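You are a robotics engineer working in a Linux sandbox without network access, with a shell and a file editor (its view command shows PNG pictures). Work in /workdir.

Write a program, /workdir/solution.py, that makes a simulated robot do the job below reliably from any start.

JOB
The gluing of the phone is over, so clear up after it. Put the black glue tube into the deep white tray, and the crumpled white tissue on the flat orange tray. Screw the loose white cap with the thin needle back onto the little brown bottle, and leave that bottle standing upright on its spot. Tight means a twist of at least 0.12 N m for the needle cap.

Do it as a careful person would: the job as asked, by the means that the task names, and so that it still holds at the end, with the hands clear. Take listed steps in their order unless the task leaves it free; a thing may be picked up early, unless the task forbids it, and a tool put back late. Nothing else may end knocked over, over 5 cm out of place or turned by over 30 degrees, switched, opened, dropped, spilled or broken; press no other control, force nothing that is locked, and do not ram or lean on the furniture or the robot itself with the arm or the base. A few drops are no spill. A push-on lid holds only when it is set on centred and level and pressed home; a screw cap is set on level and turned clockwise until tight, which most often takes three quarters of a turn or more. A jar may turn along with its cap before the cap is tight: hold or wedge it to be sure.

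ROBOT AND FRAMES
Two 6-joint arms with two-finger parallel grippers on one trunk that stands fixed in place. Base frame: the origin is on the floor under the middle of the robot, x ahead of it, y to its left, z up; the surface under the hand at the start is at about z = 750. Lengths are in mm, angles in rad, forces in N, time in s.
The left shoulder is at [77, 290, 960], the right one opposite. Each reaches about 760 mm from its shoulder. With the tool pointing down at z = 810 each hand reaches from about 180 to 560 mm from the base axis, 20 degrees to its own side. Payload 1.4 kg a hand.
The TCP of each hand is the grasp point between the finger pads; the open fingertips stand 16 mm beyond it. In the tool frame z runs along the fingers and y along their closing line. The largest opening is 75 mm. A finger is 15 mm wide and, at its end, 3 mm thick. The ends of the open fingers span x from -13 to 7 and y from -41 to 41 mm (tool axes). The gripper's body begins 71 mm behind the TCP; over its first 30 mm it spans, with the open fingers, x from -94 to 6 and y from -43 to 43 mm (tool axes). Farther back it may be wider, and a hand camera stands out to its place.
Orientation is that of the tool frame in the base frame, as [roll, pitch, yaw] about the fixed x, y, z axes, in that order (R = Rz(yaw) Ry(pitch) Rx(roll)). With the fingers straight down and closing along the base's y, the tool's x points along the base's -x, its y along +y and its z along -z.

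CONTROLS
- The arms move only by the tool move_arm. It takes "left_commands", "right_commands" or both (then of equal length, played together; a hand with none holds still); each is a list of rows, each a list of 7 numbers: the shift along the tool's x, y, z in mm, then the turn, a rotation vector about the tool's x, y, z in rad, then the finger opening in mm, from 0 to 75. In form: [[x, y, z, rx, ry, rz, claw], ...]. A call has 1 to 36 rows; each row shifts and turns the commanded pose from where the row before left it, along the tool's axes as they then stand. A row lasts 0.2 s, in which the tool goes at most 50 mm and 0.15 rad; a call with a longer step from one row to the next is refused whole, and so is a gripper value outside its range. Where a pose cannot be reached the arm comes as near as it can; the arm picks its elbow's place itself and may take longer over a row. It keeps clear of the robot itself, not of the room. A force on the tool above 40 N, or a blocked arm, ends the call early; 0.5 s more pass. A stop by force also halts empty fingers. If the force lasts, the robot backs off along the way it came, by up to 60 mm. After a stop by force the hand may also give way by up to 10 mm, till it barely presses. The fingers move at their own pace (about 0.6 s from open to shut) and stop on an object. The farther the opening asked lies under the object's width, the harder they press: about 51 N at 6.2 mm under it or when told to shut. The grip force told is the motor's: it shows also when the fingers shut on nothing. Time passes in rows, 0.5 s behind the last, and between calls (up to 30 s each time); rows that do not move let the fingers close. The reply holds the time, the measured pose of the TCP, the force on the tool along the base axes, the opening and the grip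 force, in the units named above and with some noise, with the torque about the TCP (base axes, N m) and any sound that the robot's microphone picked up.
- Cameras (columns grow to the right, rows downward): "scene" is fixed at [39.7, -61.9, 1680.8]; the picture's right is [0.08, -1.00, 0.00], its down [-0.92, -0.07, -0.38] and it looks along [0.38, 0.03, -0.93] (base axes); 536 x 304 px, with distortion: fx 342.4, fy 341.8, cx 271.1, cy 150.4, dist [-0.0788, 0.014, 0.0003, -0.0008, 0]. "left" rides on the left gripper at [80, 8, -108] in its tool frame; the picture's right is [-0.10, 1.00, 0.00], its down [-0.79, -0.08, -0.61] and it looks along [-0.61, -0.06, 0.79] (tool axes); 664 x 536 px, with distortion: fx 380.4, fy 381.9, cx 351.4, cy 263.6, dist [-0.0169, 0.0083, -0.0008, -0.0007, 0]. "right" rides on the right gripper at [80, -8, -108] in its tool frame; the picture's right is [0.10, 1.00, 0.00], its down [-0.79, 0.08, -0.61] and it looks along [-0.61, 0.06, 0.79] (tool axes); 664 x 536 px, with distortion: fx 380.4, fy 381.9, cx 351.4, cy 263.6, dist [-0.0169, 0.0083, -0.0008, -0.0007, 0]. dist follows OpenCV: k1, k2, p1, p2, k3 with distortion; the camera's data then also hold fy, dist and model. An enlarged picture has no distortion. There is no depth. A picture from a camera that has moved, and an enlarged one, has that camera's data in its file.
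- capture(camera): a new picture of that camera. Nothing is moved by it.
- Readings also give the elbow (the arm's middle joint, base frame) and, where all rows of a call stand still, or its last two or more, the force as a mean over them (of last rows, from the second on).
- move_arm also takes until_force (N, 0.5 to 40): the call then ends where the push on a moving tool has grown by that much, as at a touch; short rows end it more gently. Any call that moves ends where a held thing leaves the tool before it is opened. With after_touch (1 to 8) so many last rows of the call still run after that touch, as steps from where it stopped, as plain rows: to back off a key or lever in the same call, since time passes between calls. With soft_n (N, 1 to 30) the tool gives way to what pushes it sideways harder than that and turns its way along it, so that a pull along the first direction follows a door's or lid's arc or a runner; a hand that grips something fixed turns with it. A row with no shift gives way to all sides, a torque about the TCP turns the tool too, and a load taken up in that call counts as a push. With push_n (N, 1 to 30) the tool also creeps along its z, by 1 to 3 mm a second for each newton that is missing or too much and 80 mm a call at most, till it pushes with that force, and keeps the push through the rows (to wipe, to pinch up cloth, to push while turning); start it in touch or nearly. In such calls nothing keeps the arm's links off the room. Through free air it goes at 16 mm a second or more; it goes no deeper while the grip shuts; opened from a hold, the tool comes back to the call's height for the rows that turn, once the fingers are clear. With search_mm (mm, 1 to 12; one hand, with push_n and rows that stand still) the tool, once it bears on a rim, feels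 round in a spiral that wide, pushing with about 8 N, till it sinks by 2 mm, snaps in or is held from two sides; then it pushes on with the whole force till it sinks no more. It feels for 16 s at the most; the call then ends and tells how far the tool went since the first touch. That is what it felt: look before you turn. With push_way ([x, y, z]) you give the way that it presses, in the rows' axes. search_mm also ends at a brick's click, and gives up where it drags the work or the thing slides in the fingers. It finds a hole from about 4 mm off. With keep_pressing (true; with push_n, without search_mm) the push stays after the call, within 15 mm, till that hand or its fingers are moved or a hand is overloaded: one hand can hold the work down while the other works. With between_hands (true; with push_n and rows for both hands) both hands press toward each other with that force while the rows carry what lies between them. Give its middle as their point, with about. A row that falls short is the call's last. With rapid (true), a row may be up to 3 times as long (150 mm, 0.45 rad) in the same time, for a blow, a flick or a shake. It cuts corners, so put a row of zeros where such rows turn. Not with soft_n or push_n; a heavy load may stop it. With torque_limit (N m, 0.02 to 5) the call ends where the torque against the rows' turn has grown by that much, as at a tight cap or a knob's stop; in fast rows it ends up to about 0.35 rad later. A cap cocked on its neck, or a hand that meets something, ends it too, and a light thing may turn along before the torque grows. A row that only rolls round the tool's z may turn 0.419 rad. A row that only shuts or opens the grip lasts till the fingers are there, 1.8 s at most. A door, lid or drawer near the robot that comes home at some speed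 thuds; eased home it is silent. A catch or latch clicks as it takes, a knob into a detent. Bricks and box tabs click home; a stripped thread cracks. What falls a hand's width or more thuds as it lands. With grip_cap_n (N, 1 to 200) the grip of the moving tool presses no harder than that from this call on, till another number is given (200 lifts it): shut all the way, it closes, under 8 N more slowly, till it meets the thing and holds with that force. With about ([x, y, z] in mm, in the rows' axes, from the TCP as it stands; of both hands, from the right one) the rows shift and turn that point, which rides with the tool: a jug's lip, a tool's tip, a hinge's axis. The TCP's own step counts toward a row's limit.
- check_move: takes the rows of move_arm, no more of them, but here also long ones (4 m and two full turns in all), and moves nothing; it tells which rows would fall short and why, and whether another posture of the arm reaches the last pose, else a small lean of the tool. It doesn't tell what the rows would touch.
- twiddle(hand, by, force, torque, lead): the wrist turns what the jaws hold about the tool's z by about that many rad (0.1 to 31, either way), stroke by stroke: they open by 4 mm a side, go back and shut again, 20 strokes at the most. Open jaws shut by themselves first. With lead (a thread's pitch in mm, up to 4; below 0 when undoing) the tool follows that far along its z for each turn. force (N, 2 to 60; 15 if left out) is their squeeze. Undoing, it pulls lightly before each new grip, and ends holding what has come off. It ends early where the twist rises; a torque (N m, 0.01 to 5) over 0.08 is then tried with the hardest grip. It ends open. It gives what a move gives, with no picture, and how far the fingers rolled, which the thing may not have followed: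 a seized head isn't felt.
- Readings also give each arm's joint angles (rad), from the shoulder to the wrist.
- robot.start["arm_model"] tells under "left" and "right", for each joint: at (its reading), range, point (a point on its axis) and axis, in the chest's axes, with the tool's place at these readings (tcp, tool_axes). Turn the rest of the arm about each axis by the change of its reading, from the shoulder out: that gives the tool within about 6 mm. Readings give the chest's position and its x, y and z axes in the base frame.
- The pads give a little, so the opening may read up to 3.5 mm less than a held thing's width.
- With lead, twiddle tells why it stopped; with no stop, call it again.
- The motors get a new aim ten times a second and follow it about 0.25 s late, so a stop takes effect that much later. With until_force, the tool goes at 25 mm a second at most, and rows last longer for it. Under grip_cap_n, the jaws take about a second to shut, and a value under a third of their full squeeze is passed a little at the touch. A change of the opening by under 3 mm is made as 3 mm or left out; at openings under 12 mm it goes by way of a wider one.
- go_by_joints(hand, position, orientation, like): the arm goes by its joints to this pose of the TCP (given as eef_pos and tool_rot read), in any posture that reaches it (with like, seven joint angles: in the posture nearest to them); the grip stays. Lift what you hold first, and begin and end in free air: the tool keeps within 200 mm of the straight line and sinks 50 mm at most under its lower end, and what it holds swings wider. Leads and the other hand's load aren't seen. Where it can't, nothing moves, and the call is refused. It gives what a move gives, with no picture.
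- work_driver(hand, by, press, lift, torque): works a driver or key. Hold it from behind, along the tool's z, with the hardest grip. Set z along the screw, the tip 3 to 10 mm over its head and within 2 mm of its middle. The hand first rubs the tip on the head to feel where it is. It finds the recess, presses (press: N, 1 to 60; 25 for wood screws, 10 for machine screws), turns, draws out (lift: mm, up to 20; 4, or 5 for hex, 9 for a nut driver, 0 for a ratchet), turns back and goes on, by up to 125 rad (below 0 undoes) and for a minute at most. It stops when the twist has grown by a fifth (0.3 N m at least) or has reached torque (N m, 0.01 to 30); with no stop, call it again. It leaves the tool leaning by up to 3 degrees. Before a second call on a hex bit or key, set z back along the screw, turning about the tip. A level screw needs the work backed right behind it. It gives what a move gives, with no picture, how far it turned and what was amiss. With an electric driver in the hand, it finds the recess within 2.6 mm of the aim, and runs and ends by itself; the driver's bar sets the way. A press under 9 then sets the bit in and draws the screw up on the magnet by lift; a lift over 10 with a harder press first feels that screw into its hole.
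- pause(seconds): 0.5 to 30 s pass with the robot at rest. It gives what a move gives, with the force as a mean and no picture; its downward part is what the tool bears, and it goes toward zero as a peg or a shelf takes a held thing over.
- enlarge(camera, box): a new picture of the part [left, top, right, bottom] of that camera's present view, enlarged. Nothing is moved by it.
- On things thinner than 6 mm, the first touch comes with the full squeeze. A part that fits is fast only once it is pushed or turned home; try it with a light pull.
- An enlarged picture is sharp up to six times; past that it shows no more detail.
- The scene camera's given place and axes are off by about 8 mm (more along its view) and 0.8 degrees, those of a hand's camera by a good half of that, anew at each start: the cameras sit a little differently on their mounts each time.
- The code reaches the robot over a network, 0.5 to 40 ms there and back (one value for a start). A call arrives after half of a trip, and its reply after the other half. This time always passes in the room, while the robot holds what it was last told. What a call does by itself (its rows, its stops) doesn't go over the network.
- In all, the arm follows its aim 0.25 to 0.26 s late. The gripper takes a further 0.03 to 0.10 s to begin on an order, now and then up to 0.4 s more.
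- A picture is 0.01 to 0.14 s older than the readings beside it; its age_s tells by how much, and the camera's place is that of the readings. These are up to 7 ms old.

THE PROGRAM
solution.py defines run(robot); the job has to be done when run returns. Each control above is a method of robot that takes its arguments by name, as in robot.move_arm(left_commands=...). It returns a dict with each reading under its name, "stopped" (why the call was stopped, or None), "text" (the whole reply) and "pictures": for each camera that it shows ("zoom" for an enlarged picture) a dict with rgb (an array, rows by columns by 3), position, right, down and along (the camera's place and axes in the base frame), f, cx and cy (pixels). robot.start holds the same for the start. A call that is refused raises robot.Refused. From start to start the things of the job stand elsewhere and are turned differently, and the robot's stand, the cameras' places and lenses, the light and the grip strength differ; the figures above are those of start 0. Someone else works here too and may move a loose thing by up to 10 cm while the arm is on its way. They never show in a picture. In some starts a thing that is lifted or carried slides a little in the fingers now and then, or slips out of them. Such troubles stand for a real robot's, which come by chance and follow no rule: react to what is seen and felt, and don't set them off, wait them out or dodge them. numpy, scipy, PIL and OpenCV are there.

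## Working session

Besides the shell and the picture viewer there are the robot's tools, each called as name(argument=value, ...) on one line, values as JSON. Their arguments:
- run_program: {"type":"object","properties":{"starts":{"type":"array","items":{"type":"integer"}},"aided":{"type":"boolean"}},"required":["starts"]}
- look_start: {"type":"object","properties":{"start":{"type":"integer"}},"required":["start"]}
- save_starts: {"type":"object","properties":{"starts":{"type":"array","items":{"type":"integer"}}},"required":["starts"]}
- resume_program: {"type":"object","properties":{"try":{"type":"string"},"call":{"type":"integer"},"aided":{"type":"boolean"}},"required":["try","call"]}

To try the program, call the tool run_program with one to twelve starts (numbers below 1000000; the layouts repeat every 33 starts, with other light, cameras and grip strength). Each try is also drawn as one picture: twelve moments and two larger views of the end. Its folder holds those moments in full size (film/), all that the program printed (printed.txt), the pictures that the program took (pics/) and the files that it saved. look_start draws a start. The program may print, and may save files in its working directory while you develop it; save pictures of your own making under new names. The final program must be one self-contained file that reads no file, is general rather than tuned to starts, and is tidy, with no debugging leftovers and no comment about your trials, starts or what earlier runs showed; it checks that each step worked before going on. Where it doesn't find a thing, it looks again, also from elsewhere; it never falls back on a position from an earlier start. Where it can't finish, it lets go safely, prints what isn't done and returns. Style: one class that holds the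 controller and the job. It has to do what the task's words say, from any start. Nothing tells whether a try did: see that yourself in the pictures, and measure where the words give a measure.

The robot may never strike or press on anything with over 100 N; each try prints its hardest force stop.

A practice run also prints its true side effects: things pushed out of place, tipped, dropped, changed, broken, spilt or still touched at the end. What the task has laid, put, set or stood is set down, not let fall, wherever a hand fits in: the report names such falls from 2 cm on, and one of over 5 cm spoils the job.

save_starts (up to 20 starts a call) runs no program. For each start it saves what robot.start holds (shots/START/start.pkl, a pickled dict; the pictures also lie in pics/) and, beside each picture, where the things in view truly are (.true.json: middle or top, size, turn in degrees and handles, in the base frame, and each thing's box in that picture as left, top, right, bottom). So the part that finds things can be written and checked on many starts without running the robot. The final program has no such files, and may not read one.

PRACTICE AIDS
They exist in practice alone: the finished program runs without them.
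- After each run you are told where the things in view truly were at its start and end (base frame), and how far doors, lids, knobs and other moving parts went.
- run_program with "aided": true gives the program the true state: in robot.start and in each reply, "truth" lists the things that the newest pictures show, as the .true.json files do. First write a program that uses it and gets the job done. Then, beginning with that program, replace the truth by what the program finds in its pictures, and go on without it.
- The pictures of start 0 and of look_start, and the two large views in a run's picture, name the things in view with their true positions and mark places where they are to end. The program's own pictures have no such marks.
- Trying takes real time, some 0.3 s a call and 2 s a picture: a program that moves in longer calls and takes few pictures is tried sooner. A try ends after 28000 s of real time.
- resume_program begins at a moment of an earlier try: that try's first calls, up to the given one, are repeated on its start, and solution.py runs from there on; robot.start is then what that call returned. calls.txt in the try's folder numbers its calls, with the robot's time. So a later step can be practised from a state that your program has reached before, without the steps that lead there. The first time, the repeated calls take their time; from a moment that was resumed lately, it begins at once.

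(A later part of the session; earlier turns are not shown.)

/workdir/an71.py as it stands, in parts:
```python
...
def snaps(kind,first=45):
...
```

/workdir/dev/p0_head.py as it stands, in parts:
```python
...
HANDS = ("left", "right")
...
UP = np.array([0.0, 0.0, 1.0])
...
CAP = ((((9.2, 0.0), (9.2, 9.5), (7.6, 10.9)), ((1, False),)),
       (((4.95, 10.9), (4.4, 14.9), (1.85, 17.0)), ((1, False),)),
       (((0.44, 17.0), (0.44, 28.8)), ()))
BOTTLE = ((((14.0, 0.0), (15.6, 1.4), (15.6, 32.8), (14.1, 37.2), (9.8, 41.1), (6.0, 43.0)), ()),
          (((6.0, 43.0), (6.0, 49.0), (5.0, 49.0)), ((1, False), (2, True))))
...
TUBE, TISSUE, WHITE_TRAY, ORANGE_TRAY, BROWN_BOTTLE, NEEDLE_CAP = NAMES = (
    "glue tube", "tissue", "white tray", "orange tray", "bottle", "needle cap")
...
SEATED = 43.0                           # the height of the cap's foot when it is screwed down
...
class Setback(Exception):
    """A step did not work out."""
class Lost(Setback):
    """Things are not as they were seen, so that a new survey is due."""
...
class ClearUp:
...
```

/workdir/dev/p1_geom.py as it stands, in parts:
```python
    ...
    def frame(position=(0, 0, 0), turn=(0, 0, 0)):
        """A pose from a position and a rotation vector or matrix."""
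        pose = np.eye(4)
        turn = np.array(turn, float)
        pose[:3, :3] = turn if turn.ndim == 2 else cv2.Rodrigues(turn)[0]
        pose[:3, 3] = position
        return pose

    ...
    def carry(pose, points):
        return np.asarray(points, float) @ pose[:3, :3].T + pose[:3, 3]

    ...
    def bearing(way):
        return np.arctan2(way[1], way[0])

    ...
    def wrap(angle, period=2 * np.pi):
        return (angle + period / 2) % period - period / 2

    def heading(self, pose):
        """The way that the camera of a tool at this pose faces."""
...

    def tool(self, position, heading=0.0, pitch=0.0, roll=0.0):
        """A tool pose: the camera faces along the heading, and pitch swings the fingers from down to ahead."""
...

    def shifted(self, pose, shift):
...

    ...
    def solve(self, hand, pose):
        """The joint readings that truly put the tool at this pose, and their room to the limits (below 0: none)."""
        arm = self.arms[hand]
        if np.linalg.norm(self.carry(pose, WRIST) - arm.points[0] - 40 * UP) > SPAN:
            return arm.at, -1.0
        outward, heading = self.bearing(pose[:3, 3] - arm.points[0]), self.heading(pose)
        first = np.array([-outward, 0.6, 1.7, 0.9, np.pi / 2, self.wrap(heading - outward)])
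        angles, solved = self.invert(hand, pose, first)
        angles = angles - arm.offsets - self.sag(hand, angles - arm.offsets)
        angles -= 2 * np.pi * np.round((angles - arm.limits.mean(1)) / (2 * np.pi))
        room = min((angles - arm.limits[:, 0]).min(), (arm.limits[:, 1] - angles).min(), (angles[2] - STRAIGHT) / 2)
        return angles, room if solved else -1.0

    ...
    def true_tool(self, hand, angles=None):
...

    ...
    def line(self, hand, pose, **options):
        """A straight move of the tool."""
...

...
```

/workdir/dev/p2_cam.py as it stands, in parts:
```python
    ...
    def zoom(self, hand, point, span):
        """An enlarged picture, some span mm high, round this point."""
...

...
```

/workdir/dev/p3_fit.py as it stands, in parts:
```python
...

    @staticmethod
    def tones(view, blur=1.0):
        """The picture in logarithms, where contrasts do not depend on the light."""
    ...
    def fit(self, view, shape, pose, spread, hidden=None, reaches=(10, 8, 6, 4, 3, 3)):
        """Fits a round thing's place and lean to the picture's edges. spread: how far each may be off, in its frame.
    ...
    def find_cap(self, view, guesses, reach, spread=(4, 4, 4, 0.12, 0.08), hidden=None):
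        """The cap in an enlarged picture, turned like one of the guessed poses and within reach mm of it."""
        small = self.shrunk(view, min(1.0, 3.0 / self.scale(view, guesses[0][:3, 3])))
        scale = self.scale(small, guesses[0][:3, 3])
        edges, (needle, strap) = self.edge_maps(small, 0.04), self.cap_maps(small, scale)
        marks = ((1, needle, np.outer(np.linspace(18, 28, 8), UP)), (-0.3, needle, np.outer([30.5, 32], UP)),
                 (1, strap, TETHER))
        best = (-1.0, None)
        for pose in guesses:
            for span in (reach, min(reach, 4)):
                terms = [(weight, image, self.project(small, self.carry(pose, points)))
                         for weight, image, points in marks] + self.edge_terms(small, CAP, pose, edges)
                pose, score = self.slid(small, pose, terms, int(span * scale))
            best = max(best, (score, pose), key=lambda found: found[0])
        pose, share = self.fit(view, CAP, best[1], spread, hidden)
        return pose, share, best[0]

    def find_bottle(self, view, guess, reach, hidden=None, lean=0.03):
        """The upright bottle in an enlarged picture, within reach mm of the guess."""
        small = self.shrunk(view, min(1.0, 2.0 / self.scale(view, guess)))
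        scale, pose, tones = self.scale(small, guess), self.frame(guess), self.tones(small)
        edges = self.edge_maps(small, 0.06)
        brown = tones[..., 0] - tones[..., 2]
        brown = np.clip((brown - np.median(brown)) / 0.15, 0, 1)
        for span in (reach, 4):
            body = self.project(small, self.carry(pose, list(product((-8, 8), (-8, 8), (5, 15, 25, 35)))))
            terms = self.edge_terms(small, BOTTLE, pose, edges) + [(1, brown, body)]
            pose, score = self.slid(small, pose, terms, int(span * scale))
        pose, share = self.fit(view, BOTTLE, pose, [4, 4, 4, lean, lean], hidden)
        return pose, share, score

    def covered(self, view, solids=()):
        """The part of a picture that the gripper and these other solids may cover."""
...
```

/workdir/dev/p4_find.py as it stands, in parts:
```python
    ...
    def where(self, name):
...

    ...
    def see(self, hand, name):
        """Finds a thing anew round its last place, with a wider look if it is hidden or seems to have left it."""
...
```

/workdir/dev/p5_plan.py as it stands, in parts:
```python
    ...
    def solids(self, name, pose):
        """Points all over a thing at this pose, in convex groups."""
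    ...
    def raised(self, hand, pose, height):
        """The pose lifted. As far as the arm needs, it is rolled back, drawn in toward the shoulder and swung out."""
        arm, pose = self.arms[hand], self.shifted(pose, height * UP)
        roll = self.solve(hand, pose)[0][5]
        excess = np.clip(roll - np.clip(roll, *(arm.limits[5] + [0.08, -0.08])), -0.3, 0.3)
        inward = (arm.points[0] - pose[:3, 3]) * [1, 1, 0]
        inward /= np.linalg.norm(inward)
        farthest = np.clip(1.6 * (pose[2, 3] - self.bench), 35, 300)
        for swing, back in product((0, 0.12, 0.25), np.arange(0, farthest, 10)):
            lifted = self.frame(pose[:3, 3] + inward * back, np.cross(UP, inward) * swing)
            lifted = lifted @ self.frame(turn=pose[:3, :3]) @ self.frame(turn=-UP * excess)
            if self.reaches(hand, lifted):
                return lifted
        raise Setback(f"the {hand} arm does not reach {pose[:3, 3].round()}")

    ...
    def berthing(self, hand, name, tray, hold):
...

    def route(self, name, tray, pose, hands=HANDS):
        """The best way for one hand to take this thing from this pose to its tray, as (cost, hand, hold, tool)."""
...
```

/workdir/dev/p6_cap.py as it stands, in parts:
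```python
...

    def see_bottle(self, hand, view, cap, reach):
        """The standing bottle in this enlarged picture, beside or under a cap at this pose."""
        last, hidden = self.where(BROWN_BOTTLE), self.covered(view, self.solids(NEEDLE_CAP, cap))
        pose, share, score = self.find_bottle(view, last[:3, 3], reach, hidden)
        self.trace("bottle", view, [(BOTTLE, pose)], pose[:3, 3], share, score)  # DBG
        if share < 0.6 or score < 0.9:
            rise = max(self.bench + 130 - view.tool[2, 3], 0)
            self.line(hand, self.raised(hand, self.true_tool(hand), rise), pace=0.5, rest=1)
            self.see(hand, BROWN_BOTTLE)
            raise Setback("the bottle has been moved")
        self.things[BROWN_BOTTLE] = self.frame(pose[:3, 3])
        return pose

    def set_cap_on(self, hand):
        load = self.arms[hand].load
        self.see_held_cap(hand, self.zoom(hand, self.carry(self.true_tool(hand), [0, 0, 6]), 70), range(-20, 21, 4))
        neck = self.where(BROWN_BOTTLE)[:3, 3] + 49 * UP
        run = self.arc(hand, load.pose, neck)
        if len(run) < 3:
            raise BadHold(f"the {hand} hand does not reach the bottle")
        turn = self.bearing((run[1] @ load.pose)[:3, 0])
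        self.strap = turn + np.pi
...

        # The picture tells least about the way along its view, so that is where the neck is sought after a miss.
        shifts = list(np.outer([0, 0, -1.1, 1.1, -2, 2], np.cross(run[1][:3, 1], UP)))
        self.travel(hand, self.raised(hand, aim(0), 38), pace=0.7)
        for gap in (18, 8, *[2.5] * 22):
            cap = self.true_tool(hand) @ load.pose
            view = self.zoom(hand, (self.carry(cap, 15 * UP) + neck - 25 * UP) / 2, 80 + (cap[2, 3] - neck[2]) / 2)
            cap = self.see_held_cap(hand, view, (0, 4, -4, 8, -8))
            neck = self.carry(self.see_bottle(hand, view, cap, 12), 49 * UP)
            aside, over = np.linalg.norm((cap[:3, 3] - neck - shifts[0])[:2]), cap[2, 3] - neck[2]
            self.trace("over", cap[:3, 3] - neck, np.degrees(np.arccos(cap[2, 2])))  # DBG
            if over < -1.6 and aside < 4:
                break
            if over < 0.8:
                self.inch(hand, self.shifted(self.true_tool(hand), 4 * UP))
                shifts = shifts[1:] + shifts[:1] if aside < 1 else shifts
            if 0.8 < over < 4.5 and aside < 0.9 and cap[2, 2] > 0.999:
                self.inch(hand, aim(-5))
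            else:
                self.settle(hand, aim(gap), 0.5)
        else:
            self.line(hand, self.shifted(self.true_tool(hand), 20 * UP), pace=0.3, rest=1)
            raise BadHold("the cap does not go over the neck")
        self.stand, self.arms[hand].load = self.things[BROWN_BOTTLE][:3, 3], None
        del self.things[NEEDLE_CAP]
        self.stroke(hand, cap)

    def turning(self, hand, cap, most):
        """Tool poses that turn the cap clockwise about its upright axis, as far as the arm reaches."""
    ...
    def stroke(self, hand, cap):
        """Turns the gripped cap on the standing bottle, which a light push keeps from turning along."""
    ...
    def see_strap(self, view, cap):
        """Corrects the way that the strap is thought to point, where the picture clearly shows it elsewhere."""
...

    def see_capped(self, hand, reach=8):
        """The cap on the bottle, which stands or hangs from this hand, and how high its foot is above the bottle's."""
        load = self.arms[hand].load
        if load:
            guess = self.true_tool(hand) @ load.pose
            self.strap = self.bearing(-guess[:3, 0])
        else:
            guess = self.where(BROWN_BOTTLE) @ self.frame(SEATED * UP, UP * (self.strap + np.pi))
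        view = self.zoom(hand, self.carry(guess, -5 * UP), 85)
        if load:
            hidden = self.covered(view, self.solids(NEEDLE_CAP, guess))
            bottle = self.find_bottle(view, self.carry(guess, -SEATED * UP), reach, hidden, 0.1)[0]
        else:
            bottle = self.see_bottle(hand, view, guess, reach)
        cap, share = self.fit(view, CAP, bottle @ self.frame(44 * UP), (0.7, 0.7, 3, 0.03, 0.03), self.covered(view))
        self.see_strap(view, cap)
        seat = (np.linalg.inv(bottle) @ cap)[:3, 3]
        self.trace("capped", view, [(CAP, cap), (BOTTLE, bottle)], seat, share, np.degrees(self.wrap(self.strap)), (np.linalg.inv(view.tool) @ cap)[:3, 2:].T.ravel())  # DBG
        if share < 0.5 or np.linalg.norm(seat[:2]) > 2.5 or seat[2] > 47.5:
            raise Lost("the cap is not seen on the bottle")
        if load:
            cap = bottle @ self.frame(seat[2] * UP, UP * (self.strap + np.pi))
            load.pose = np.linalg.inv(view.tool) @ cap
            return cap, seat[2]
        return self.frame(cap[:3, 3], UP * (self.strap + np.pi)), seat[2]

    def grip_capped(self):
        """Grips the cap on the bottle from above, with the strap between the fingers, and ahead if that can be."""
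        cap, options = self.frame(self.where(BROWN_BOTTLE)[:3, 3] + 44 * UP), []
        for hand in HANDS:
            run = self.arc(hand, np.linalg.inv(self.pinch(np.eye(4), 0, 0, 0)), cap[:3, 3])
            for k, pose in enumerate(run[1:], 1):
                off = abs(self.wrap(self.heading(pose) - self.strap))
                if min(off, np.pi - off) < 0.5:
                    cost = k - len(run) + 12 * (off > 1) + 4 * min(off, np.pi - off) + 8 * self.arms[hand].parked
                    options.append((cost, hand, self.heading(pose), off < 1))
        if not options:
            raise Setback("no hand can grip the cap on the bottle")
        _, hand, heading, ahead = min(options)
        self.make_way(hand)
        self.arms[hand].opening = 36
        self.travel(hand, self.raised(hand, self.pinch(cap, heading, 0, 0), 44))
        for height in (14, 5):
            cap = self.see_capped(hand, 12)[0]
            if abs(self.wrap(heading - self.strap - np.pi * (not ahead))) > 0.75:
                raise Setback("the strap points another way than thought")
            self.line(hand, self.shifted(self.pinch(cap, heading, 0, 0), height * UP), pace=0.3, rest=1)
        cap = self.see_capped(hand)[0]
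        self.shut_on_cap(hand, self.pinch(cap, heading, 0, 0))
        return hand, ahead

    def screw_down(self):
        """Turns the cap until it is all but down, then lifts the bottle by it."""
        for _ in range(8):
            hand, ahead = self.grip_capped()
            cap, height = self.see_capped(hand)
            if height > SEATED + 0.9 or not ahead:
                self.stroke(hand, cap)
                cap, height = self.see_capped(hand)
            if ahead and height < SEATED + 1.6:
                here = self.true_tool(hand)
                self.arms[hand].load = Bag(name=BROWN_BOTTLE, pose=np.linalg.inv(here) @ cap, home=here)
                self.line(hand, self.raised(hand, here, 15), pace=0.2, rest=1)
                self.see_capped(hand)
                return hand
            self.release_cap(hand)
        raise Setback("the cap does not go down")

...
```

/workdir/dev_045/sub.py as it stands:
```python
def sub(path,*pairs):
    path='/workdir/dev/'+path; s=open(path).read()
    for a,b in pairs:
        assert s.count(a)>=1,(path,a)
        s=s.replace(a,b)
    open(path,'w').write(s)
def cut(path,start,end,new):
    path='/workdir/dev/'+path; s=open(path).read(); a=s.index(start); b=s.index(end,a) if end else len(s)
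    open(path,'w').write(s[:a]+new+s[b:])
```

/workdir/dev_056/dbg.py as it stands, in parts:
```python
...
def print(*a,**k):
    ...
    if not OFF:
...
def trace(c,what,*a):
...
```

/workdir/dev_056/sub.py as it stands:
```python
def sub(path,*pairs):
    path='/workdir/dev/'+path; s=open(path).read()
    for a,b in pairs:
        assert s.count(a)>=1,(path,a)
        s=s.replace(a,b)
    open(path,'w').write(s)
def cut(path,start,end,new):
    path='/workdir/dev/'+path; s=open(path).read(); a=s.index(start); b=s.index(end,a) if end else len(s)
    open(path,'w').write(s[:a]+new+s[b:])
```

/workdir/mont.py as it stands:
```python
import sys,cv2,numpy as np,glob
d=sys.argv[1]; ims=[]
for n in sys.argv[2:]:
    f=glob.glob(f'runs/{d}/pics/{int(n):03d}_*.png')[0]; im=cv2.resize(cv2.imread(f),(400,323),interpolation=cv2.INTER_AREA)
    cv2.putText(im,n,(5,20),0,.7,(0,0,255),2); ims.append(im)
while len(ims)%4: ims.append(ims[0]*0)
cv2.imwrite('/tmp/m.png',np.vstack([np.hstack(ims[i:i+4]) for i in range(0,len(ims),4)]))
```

```bash
cd /workdir; cat > /tmp/ed.py <<'EOF'
exec(open('/workdir/dev/sub.py').read())
sub('p3_fit.py',('''    @staticmethod
    def slide(terms, reach):''','''    def best_fit(self, view, shape, poses, spread, hidden):
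        """The best fit from any of these poses. A poor one may have stopped halfway, so it is taken further."""
        fits = sorted((self.fit(view, shape, pose, spread, hidden) for pose in poses), key=lambda fit: -fit[1])
        if fits[0][1] < 0.7:
            fits.append(self.fit(view, shape, fits[0][0], spread, hidden))
        return max(fits, key=lambda fit: fit[1])

    @staticmethod
    def slide(terms, reach):'''),
('''        pose, share = self.fit(view, CAP, best[1], spread, hidden)
        return pose, share, best[0]''','''        return *self.best_fit(view, CAP, [best[1]], spread, hidden), best[0]'''),
('''def find_bottle(self, view, guess, reach, hidden=None, lean=0.03):''','''def find_bottle(self, view, guess, reach, hidden, lean=0.03):'''),
('''        pose, share = self.fit(view, BOTTLE, pose, [4, 4, 4, lean, lean], hidden)
        return pose, share, score''','''        return *self.best_fit(view, BOTTLE, [pose, self.frame(guess)], [4, 4, 4, lean, lean], hidden), score'''))
cut('p6_cap.py','    def see_bottle(','    def set_cap_on(','''    def see_bottle(self, hand, view, cap, near):
        """The standing bottle near this place in an enlarged picture, beside or under a cap at this pose."""
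        pose, share, score = self.find_bottle(view, near, 12, self.covered(view, self.solids(NEEDLE_CAP, cap)))
        self.trace("bottle", view, [(BOTTLE, pose)], pose[:3, 3], share, score)  # DBG
        if share < 0.55 or score < 0.8:
            rise = max(self.bench + 130 - view.tool[2, 3], 0)
            self.line(hand, self.raised(hand, self.true_tool(hand), rise), pace=0.5, rest=1)
            self.see(hand, BROWN_BOTTLE)
            raise Setback("the bottle has been moved")
        self.things[BROWN_BOTTLE] = self.frame(pose[:3, 3])
        return pose

''')
sub('p6_cap.py',('''self.see_bottle(hand, view, cap, 12), 49 * UP)''','''self.see_bottle(hand, view, cap, self.where(BROWN_BOTTLE)[:3, 3]), 49 * UP)'''))
cut('p6_cap.py','    def see_capped(','    def grip_capped(','''    def see_capped(self, hand, load=None):
        """The cap on the bottle, which stands free or is gripped by it as this load, and how high its foot sits."""
        def on(bottle, height=SEATED):
            return bottle @ self.frame(height * UP, UP * (self.strap + np.pi))

        def find_under(cap, reach):
            hidden = self.covered(view, self.solids(NEEDLE_CAP, cap))
            return self.find_bottle(view, self.carry(cap, -SEATED * UP), reach, hidden, 0.1 if load else 0.03)[0]

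        load = load or self.arms[hand].load
        guess = self.true_tool(hand) @ load.pose if load else on(self.where(BROWN_BOTTLE))
        view, self.strap = self.zoom(hand, self.carry(guess, -5 * UP), 85), self.bearing(-guess[:3, 0])
        rough = find_under(guess, 6 if load else 12)
        bottle = find_under(on(rough), 2) if load else self.see_bottle(hand, view, on(rough), rough[:3, 3])
        cap, share = self.best_fit(view, CAP, [on(bottle, SEATED + 1)], (0.7, 0.7, 3, 0.03, 0.03), self.covered(view))
        self.see_strap(view, cap)
        seat = (np.linalg.inv(bottle) @ cap)[:3, 3]
        self.trace("capped", view, [(CAP, cap), (BOTTLE, bottle)], seat, share, np.degrees(self.wrap(self.strap)), (np.linalg.inv(view.tool) @ cap)[:3, 2:].T.ravel())  # DBG
        if share < 0.5 or np.linalg.norm(seat[:2]) > 2.5 or seat[2] > 47.5:
            raise Lost("the cap is not seen on the bottle")
        if load:
            load.pose = np.linalg.inv(view.tool) @ on(bottle, seat[2])
            return on(bottle, seat[2]), seat[2]
        return self.frame(cap[:3, 3], UP * (self.strap + np.pi)), seat[2]

''')
sub('p6_cap.py',('''            cap = self.see_capped(hand, 12)[0]''','''            cap = self.see_capped(hand)[0]'''),
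('''        return hand, ahead
''','''        return hand, ahead, Bag(name=BROWN_BOTTLE, pose=np.linalg.inv(self.true_tool(hand)) @ cap)
'''),
('''            hand, ahead = self.grip_capped()
            cap, height = self.see_capped(hand)
''','''            hand, ahead, load = self.grip_capped()
            cap, height = self.see_capped(hand, load)
'''),
('''                self.stroke(hand, cap)
                cap, height = self.see_capped(hand)
''','''                self.stroke(hand, cap)
                cap, height = self.see_capped(hand, load)
'''),
('''                here = self.true_tool(hand)
                self.arms[hand].load = Bag(name=BROWN_BOTTLE, pose=np.linalg.inv(here) @ cap, home=here)
                self.line(hand, self.raised(hand, here, 15), pace=0.2, rest=1)''','''                self.arms[hand].load, load.home = load, self.true_tool(hand)
                self.line(hand, self.raised(hand, load.home, 15), pace=0.2, rest=1)'''),
('''            if ahead and height < SEATED + 1.6:''','''            self.things[BROWN_BOTTLE] = self.frame(self.carry(cap, -height * UP))
            if ahead and height < SEATED + 1.6:'''))
EOF
python3 /tmp/ed.py
cat > an73.py <<'EOF'
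src=open('an71.py').read().split("def fb")[0]; exec(src)
out=[]; R=[]
def tr_(c,what,*a):
    if what=='capped': R.append((a[2],a[3]))
    if what=='bottle': R.append(a[3:])
ClearUp.trace=tr_
ClearUp.line=lambda *a,**k: (_ for _ in ()).throw(Setback('bottle rejected'))
ClearUp.raised=lambda *a,**k: None
for run,n,c,v,rest in snaps('capped'):
    h=v.hand; load=c.arms[h].load; c.zoom=lambda *a: v; c.true_tool=lambda *a: v.tool
    kind='hang' if load else 'shut' if v.opening<22 else 'free'; ld=None
    if not load: c.things=pickle.load(open(f'runs/{run}/f{n-1:03d}.pkl','rb'))[3]
    if kind=='shut':
        cap=c.frame(c.carry(v.tool,[1.5,0,15]),UP*(c.strap+np.pi)); ld=Bag(pose=np.linalg.inv(v.tool)@cap)
    R.clear()
    try: c.see_capped(h,ld)
    except Setback as e: print(run,n,kind,e,R); continue
    old=np.array(re.findall(r'-?[\d.]+',rest)[:4],float)
    out.append((run,n,kind,[R[-1][1],old[3],R[-1][0][2]-old[2],np.linalg.norm(R[-1][0][:2]),*(R[0] if kind=='free' else (1,1))]))
for k in ('free','shut','hang'):
    a=np.array([o[3] for o in out if o[2]==k]); print(k,len(a),'share old dz aside bshare bscore'); print(np.percentile(a,[0,1,3,10,50,90,100],axis=0).round(2))
    for o in sorted([o for o in out if o[2]==k],key=lambda o:-abs(o[3][2]))[:4]: print('  ',o[:2],np.round(o[3],2))
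EOF
time python3 an73.py
```

```text
free 126 share old dz aside bshare bscore
[[ 0.76  0.75 -0.35  0.01  0.92  1.19]
 [ 0.77  0.76 -0.31  0.02  0.93  1.22]
 [ 0.78  0.78 -0.25  0.02  0.94  1.25]
 [ 0.79  0.8  -0.06  0.07  0.95  1.33]
 [ 0.84  0.84  0.    0.21  1.    1.4 ]
 [ 0.88  0.88  0.04  0.36  1.    1.47]
 [ 0.91  0.91  0.66  0.53  1.    1.5 ]]
   ('054_start55', 36) [0.86 0.85 0.66 0.26 1.   1.33]
   ('060_start214', 54) [ 0.8   0.79 -0.35  0.35  0.96  1.37]
   ('045_start5', 36) [ 0.85  0.85 -0.33  0.32  1.    1.4 ]
   ('054_start26', 32) [ 0.85  0.86 -0.27  0.18  1.    1.36]
shut 62 share old dz aside bshare bscore
[[ 0.68  0.37 -1.09  0.02  1.    1.  ]
 [ 0.69  0.39 -0.97  0.03  1.    1.  ]
 [ 0.7   0.62 -0.9   0.03  1.    1.  ]
 [ 0.78  0.78 -0.52  0.04  1.    1.  ]
 [ 0.87  0.86  0.    0.09  1.    1.  ]
 [ 0.94  0.94  0.09  0.17  1.    1.  ]
 [ 0.99  0.98  0.42  0.75  1.    1.  ]]
   ('047_start1', 29) [ 0.96  0.95 -1.09  0.19  1.    1.  ]
   ('047_start9', 39) [ 0.92  0.41 -0.9   0.1   1.    1.  ]
   ('054_start123', 27) [ 0.92  0.93 -0.9   0.03  1.    1.  ]
   ('054_start136', 39) [ 0.89  0.87 -0.85  0.06  1.    1.  ]
hang 115 share old dz aside bshare bscore
[[ 0.69  0.66 -0.07  0.02  1.    1.  ]
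 [ 0.72  0.67 -0.07  0.02  1.    1.  ]
 [ 0.73  0.73 -0.06  0.03  1.    1.  ]
 [ 0.77  0.76 -0.03  0.04  1.    1.  ]
 [ 0.86  0.86  0.01  0.1   1.    1.  ]
 [ 0.93  0.93  0.06  0.25  1.    1.  ]
 [ 0.99  0.99  0.25  0.75  1.    1.  ]]
   ('060_start216', 29) [0.73 0.68 0.25 0.57 1.   1.  ]
   ('056_start10', 44) [0.85 0.85 0.15 0.09 1.   1.  ]
   ('047_start55', 47) [0.69 0.67 0.12 0.75 1.   1.  ]
   ('045_start20', 45) [0.86 0.85 0.12 0.07 1.   1.  ]
real	0m48.959s
user	0m45.919s
sys	0m1.921s
```

```bash
cd /workdir; cat > /tmp/ed.py <<'EOF'
exec(open('/workdir/dev/sub.py').read())
cut('p6_cap.py','    def see_capped(','    def grip_capped(','''    def see_capped(self, hand, load=None):
        """The cap on the bottle, which stands free or is gripped by it as this load, and how high its foot sits."""
        def on(bottle, height=SEATED):
            return bottle @ self.frame(height * UP, UP * (self.strap + np.pi))

        def under(cap, reach):
            hidden = self.covered(view, self.solids(NEEDLE_CAP, cap))
            return self.find_bottle(view, self.carry(cap, -SEATED * UP), reach, hidden, 0.1 if load else 0.03)

        load = load or self.arms[hand].load
        guess = self.true_tool(hand) @ load.pose if load else on(self.frame(self.where(BROWN_BOTTLE)[:3, 3]))
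        view, self.strap = self.zoom(hand, self.carry(guess, -5 * UP), 85), self.bearing(-guess[:3, 0])
        bottle, shown, score = under(on(under(guess, 6 if load else 12)[0]), 3)
        if not load:
            self.note_bottle(hand, bottle, shown, score)
        cap, share = self.best_fit(view, CAP, [on(bottle, SEATED + 1)], (0.7, 0.7, 3, 0.03, 0.03), self.covered(view))
        self.see_strap(view, cap)
        seat = (np.linalg.inv(bottle) @ cap)[:3, 3]
        self.trace("capped", view, [(CAP, cap), (BOTTLE, bottle)], seat, share, shown, score, np.degrees(self.wrap(self.strap)), (np.linalg.inv(view.tool) @ cap)[:3, 2:].T.ravel())  # DBG
        if min(share, shown) < 0.5 or np.linalg.norm(seat[:2]) > 2.5 or seat[2] > 47.5:
            raise Lost("the cap is not seen on the bottle")
        if load:
            load.pose = np.linalg.inv(view.tool) @ on(bottle, seat[2])
            return on(bottle, seat[2]), seat[2]
        return self.frame(cap[:3, 3], UP * (self.strap + np.pi)), seat[2]

''')
cut('p6_cap.py','    def see_bottle(','    def set_cap_on(','''    def note_bottle(self, hand, pose, share, score):
        """Takes in a close sighting of the bottle that stands free. After a poor one, it is sought from higher up."""
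        if share < 0.55 or score < 0.8:
            here = self.true_tool(hand)
            self.line(hand, self.raised(hand, here, max(self.bench + 130 - here[2, 3], 0)), pace=0.5, rest=1)
            self.see(hand, BROWN_BOTTLE)
            raise Setback("the bottle has been moved")
        self.things[BROWN_BOTTLE] = self.frame(pose[:3, 3])

''')
sub('p6_cap.py',('''            neck = self.carry(self.see_bottle(hand, view, cap, self.where(BROWN_BOTTLE)[:3, 3]), 49 * UP)
''','''            hidden = self.covered(view, self.solids(NEEDLE_CAP, cap))
            bottle, share, score = self.find_bottle(view, self.where(BROWN_BOTTLE)[:3, 3], 12, hidden)
            self.trace("bottle", view, [(BOTTLE, bottle)], bottle[:3, 3], share, score)  # DBG
            self.note_bottle(hand, bottle, share, score)
            neck = self.carry(bottle, 49 * UP)
'''))
EOF
python3 /tmp/ed.py
python3 - <<'EOF'
s=open('/workdir/an73.py').read()
s=s.replace("R.append((a[2],a[3]))","R.append(a[2:6])").replace("*(R[0] if kind=='free' else (1,1))","*R[-1][2:4]")
open('/workdir/an73.py','w').write(s)
EOF
python3 an73.py | grep -v "^  "
cat > an74.py <<'EOF'
exec(open('/workdir/an42.py').read().split("if __name__")[0])
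c,vs=load('057_start7','survey'); rng=np.random.default_rng(0)
for trial in range(30):
    for h in HANDS: c.arms[h].offsets=rng.normal(size=6)*[0.02,0.005,0.005,0.03,0.03,0.04]
    c.things[WHITE_TRAY]=c.frame([497+rng.normal()*8,38+rng.normal()*8,c.bench],UP*np.radians(-93))
    w=c.route(TUBE,WHITE_TRAY,c.things[TUBE]); h=w[1]; p=c.berthing(h,TUBE,WHITE_TRAY,w[2])[1]
    try: c.raised(h,p,42)
    except Setback as e:
        print(trial,h,e,np.degrees(c.heading(p)).round(),w[2]); 
        for z in (0,25,42): print('   ',c.solve(h,c.shifted(p,z*UP)))
print(c.arms['left'].limits)
EOF
python3 an74.py
```

```text
free 126 share old dz aside bshare bscore
[[ 0.76  0.75 -0.35  0.01  0.92  1.19]
 [ 0.77  0.76 -0.31  0.02  0.93  1.22]
 [ 0.78  0.78 -0.25  0.02  0.94  1.25]
 [ 0.79  0.8  -0.06  0.07  0.95  1.33]
 [ 0.84  0.84  0.    0.21  1.    1.4 ]
 [ 0.88  0.88  0.04  0.36  1.    1.47]
 [ 0.91  0.91  0.66  0.53  1.    1.5 ]]
shut 62 share old dz aside bshare bscore
[[ 0.68  0.37 -1.09  0.02  0.9   1.18]
 [ 0.69  0.39 -0.97  0.03  0.91  1.19]
 [ 0.7   0.62 -0.9   0.03  0.91  1.23]
 [ 0.78  0.78 -0.52  0.04  0.93  1.29]
 [ 0.87  0.86  0.    0.09  1.    1.33]
 [ 0.94  0.94  0.09  0.17  1.    1.37]
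 [ 0.99  0.98  0.42  0.75  1.    1.41]]
hang 115 share old dz aside bshare bscore
[[ 0.69  0.66 -0.07  0.02  0.99  1.26]
 [ 0.72  0.67 -0.07  0.02  0.99  1.28]
 [ 0.73  0.73 -0.06  0.03  1.    1.29]
 [ 0.77  0.76 -0.03  0.04  1.    1.3 ]
 [ 0.86  0.86  0.01  0.1   1.    1.34]
 [ 0.93  0.93  0.06  0.25  1.    1.39]
 [ 0.99  0.99  0.25  0.75  1.    1.42]]
[[-2.58  3.02]
 [-1.54  2.06]
 [ 0.03  3.05]
 [-1.54  1.54]
 [ 0.03  3.11]
 [-2.06  2.06]]
```

```bash
cd /workdir; cat > an74.py <<'EOF'
exec(open('/workdir/an42.py').read().split("if __name__")[0])
c,vs=load('057_start7','survey'); rng=np.random.default_rng(0)
for h in HANDS:
    p=c.tool([400,100*c.arms[h].side,800],0.3); print(h,c.solve(h,p@c.frame(turn=UP*.1))[0]-c.solve(h,p)[0])
    for hd in np.radians([70,80,85,88,90,92,95,100]):
        p=c.tool([499,40*c.arms[h].side,763],hd*c.arms[h].side)
        try: r=c.solve(h,c.raised(h,p,45))
        except Setback as e: r=e
        print(np.degrees(hd),c.solve(h,c.shifted(p,25*UP)),r)
EOF
python3 an74.py
```

```text
left [ 0.01  0.01 -0.02  0.01  0.   -0.09]
70.0 (array([0.45, 1.1 , 0.89, 1.1 , 1.57, 1.62]), np.float64(0.16793389195874525)) (array([0.45, 1.08, 0.85, 1.16, 1.57, 1.62]), np.float64(0.14805832901154892))
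80.0 (array([0.45, 1.06, 0.97, 1.06, 1.57, 1.8 ]), np.float64(0.21040999990061648)) (array([0.45, 1.03, 0.94, 1.12, 1.57, 1.8 ]), np.float64(0.1925612362410355))
85.0 (array([0.45, 1.04, 1.01, 1.04, 1.57, 1.89]), np.float64(0.1694253753904349)) (array([0.45, 1.01, 0.97, 1.1 , 1.57, 1.89]), np.float64(0.16942530228571373))
88.0 (array([0.46, 1.03, 1.03, 1.03, 1.57, 1.94]), np.float64(0.11527111869782747)) (array([0.46, 1.  , 1.  , 1.09, 1.57, 1.94]), np.float64(0.11527374382750799))
90.0 (array([0.46, 1.02, 1.04, 1.03, 1.57, 1.98]), np.float64(0.07903618148574743)) (array([0.46, 0.99, 1.01, 1.08, 1.57, 1.98]), np.float64(0.07803911533080932))
92.0 (array([0.46, 1.01, 1.06, 1.02, 1.57, 2.02]), np.float64(0.04269497369776687)) the left arm does not reach [499.  40. 808.]
95.0 (array([0.46, 1.  , 1.08, 1.01, 1.57, 2.07]), np.float64(-0.012013663126065666)) the left arm does not reach [499.  40. 808.]
100.0 (array([0.46, 0.99, 1.11, 1.  , 1.57, 2.16]), np.float64(-0.10370801124506768)) the left arm does not reach [499.  40. 808.]
right [-0.01 -0.    0.01 -0.   -0.    0.09]
70.0 (array([0.46, 1.1 , 0.89, 1.09, 1.58, 1.68]), np.float64(0.1681909086609069)) (array([0.46, 1.08, 0.85, 1.16, 1.58, 1.68]), np.float64(0.1483682732745651))
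80.0 (array([0.46, 1.05, 0.97, 1.05, 1.58, 1.86]), np.float64(0.19758009279978261)) (array([0.46, 1.03, 0.94, 1.11, 1.58, 1.86]), np.float64(0.1927942483901125))
85.0 (array([0.46, 1.03, 1.01, 1.04, 1.58, 1.95]), np.float64(0.10787239137689175)) (array([0.46, 1.01, 0.97, 1.09, 1.58, 1.95]), np.float64(0.10787227702526181))
88.0 (array([0.47, 1.02, 1.03, 1.02, 1.58, 2.01]), np.float64(0.05372204749658449)) (array([0.46, 1.  , 0.99, 1.09, 1.58, 1.98]), np.float64(0.08092918471247756))
90.0 (array([0.47, 1.02, 1.04, 1.02, 1.58, 2.04]), np.float64(0.01748734774034899)) (array([0.46, 1.  , 0.99, 1.09, 1.58, 1.98]), np.float64(0.08230269946525026))
92.0 (array([0.47, 1.01, 1.06, 1.01, 1.58, 2.08]), np.float64(-0.018851142910116803)) (array([0.46, 1.  , 0.98, 1.09, 1.58, 1.98]), np.float64(0.08378314664881059))
95.0 (array([0.47, 1.  , 1.08, 1.  , 1.58, 2.13]), np.float64(-0.0735583235052375)) (array([0.46, 1.  , 0.98, 1.09, 1.58, 1.97]), np.float64(0.08620982365823071))
100.0 (array([0.48, 0.98, 1.11, 0.99, 1.58, 2.22]), np.float64(-0.16525242431554377)) (array([0.46, 1.01, 0.98, 1.09, 1.58, 1.97]), np.float64(0.09078609416417338))
```

```bash
cd /workdir; cat > /tmp/ed.py <<'EOF'
exec(open('/workdir/dev/sub.py').read())
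sub('p5_plan.py',('''self.frame(turn=-UP * excess)''','''self.frame(turn=UP * excess * arm.side)'''))
sub('p1_geom.py',('''        first = np.array([-outward, 0.6, 1.7, 0.9, np.pi / 2, self.wrap(heading - outward)])''',
'''        first = np.array([-outward * arm.side, 0.6, 1.7, 0.9, np.pi / 2, self.wrap(heading - outward) * arm.side])'''))
EOF
python3 /tmp/ed.py
cat > an74.py <<'EOF'
exec(open('/workdir/an42.py').read().split("if __name__")[0])
c,vs=load('057_start7','survey'); rng=np.random.default_rng(0)
g={}; exec(open('/workdir/final_v1.py').read(),g); old=g['ClearUp'].solve
n=dict(both=0,new=0,old=0,diff=0); t=[0,0]
for k in range(2500):
    p=c.tool([rng.uniform(180,680),rng.uniform(-420,250),rng.uniform(760,1000)],rng.uniform(-2.5,2.5),rng.choice([rng.uniform(-.3,.9),np.pi/2],p=[.85,.15]),rng.normal()*.1)
    t0=time.time(); a=old(c,'right',p); t1=time.time(); b=c.solve('right',p); t[0]+=t1-t0; t[1]+=time.time()-t1
    A,B=a[1]>0.05,b[1]>0.05
    if A and B: n['both']+=1; n['diff']+=np.abs(a[0]-b[0]).max()>.01
    elif A: n['old']+=1; print('old only',p[:3,3],a,b)
    elif B: n['new']+=1
print(n,t)
for hd in np.radians([90,92,95,100]): print(c.solve('left',c.raised('left',c.tool([499,40,763],hd),45)))
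EOF
python3 an74.py | tail -12
```

```text
{'both': 1001, 'new': 12, 'old': 0, 'diff': np.int64(0)} [2.772050380706787, 1.939101219177246]
(array([0.46, 0.99, 1.01, 1.08, 1.57, 1.98]), np.float64(0.08003801825794743))
(array([0.46, 0.99, 1.01, 1.08, 1.57, 1.98]), np.float64(0.08153223171746715))
(array([0.46, 0.99, 1.01, 1.09, 1.57, 1.98]), np.float64(0.08397296016528366))
(array([0.46, 1.  , 1.01, 1.09, 1.57, 1.97]), np.float64(0.08857330603002533))
```

View /workdir/runs/059_start211/film.png

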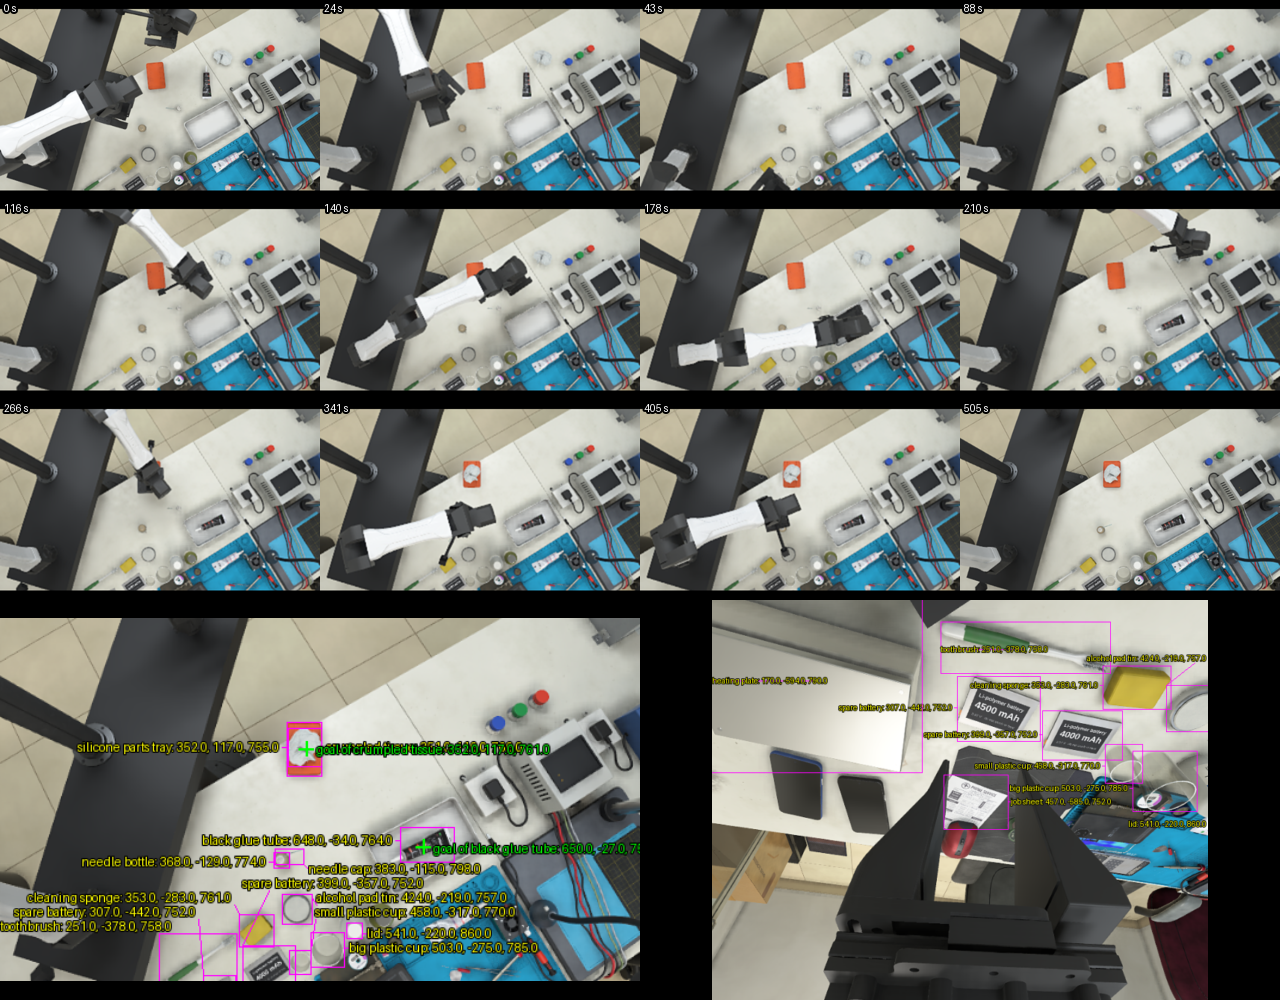

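```bash
cd /workdir; ls runs/059_start211/pics | grep png | grep -v zoom | sed 's/.png//;s/_left/L/;s/_right/R/' | tr '\n' ' '; ls runs/059_start211/pics | grep -c true
```

```text
000L 000R 000_scene 001L 004R 008L 011L 016L 018L 024L 027L 032L 035L 040L 046R 048R 051R 053R 056R 058R 061R 063R 066R 072L 074L 100L 106R 109R 119R 121R 124R 126R 128R 143R 144R 148L 150L 170L 184L 185L 191L 194L 205L 218L 221L 0
```

```bash
cd /workdir; python3 mont.py 059_start211 194 205 218 221; awk '$1>=172 && $1<200 {printf "%s:%s:%s  ", $1,$2,substr($4,1,4)}' runs/059_start211/calls.txt; for n in 205 218 221; do cut -c1-170 runs/059_start211/pics/${n}_left.json; echo; done
```

```text
172:242.9:go_b  173:243.8:move  174:247.7:move  175:249.1:move  176:251.0:move  177:251.1:capt  178:252.5:move  179:253.5:move  180:254.6:move  181:256.6:move  182:257.3:go_b  183:258.5:move  184:260.4:move  185:266.2:move  186:267.3:move  187:268.5:move  188:269.8:move  189:269.8:capt  190:269.9:enla  191:270.0:enla  192:270.2:capt  193:270.3:enla  194:275.7:move  195:275.8:enla  196:277.4:move  197:277.4:enla  198:278.6:move  199:278.7:enla  {"position": [361.0, 188.9, 920.4], "right": [0.9894, 0.1455, 0.0015], "down": [0.1135, -0.7778, 0.6182], "along": [0.0911, -0.6114, -0.7861], "f": 380.4, "cx": 351.4, "c

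{"position": [346.1, 191.1, 989.3], "right": [0.9961, 0.0888, 0.0026], "down": [0.0682, -0.7836, 0.6174], "along": [0.0569, -0.6148, -0.7866], "f": 380.4, "cx": 351.4, "c

{"position": [346.2, 191.1, 989.2], "right": [0.9961, 0.0889, 0.0028], "down": [0.0681, -0.7835, 0.6176], "along": [0.0571, -0.6149, -0.7865], "f": 380.4, "cx": 351.4, "c
```

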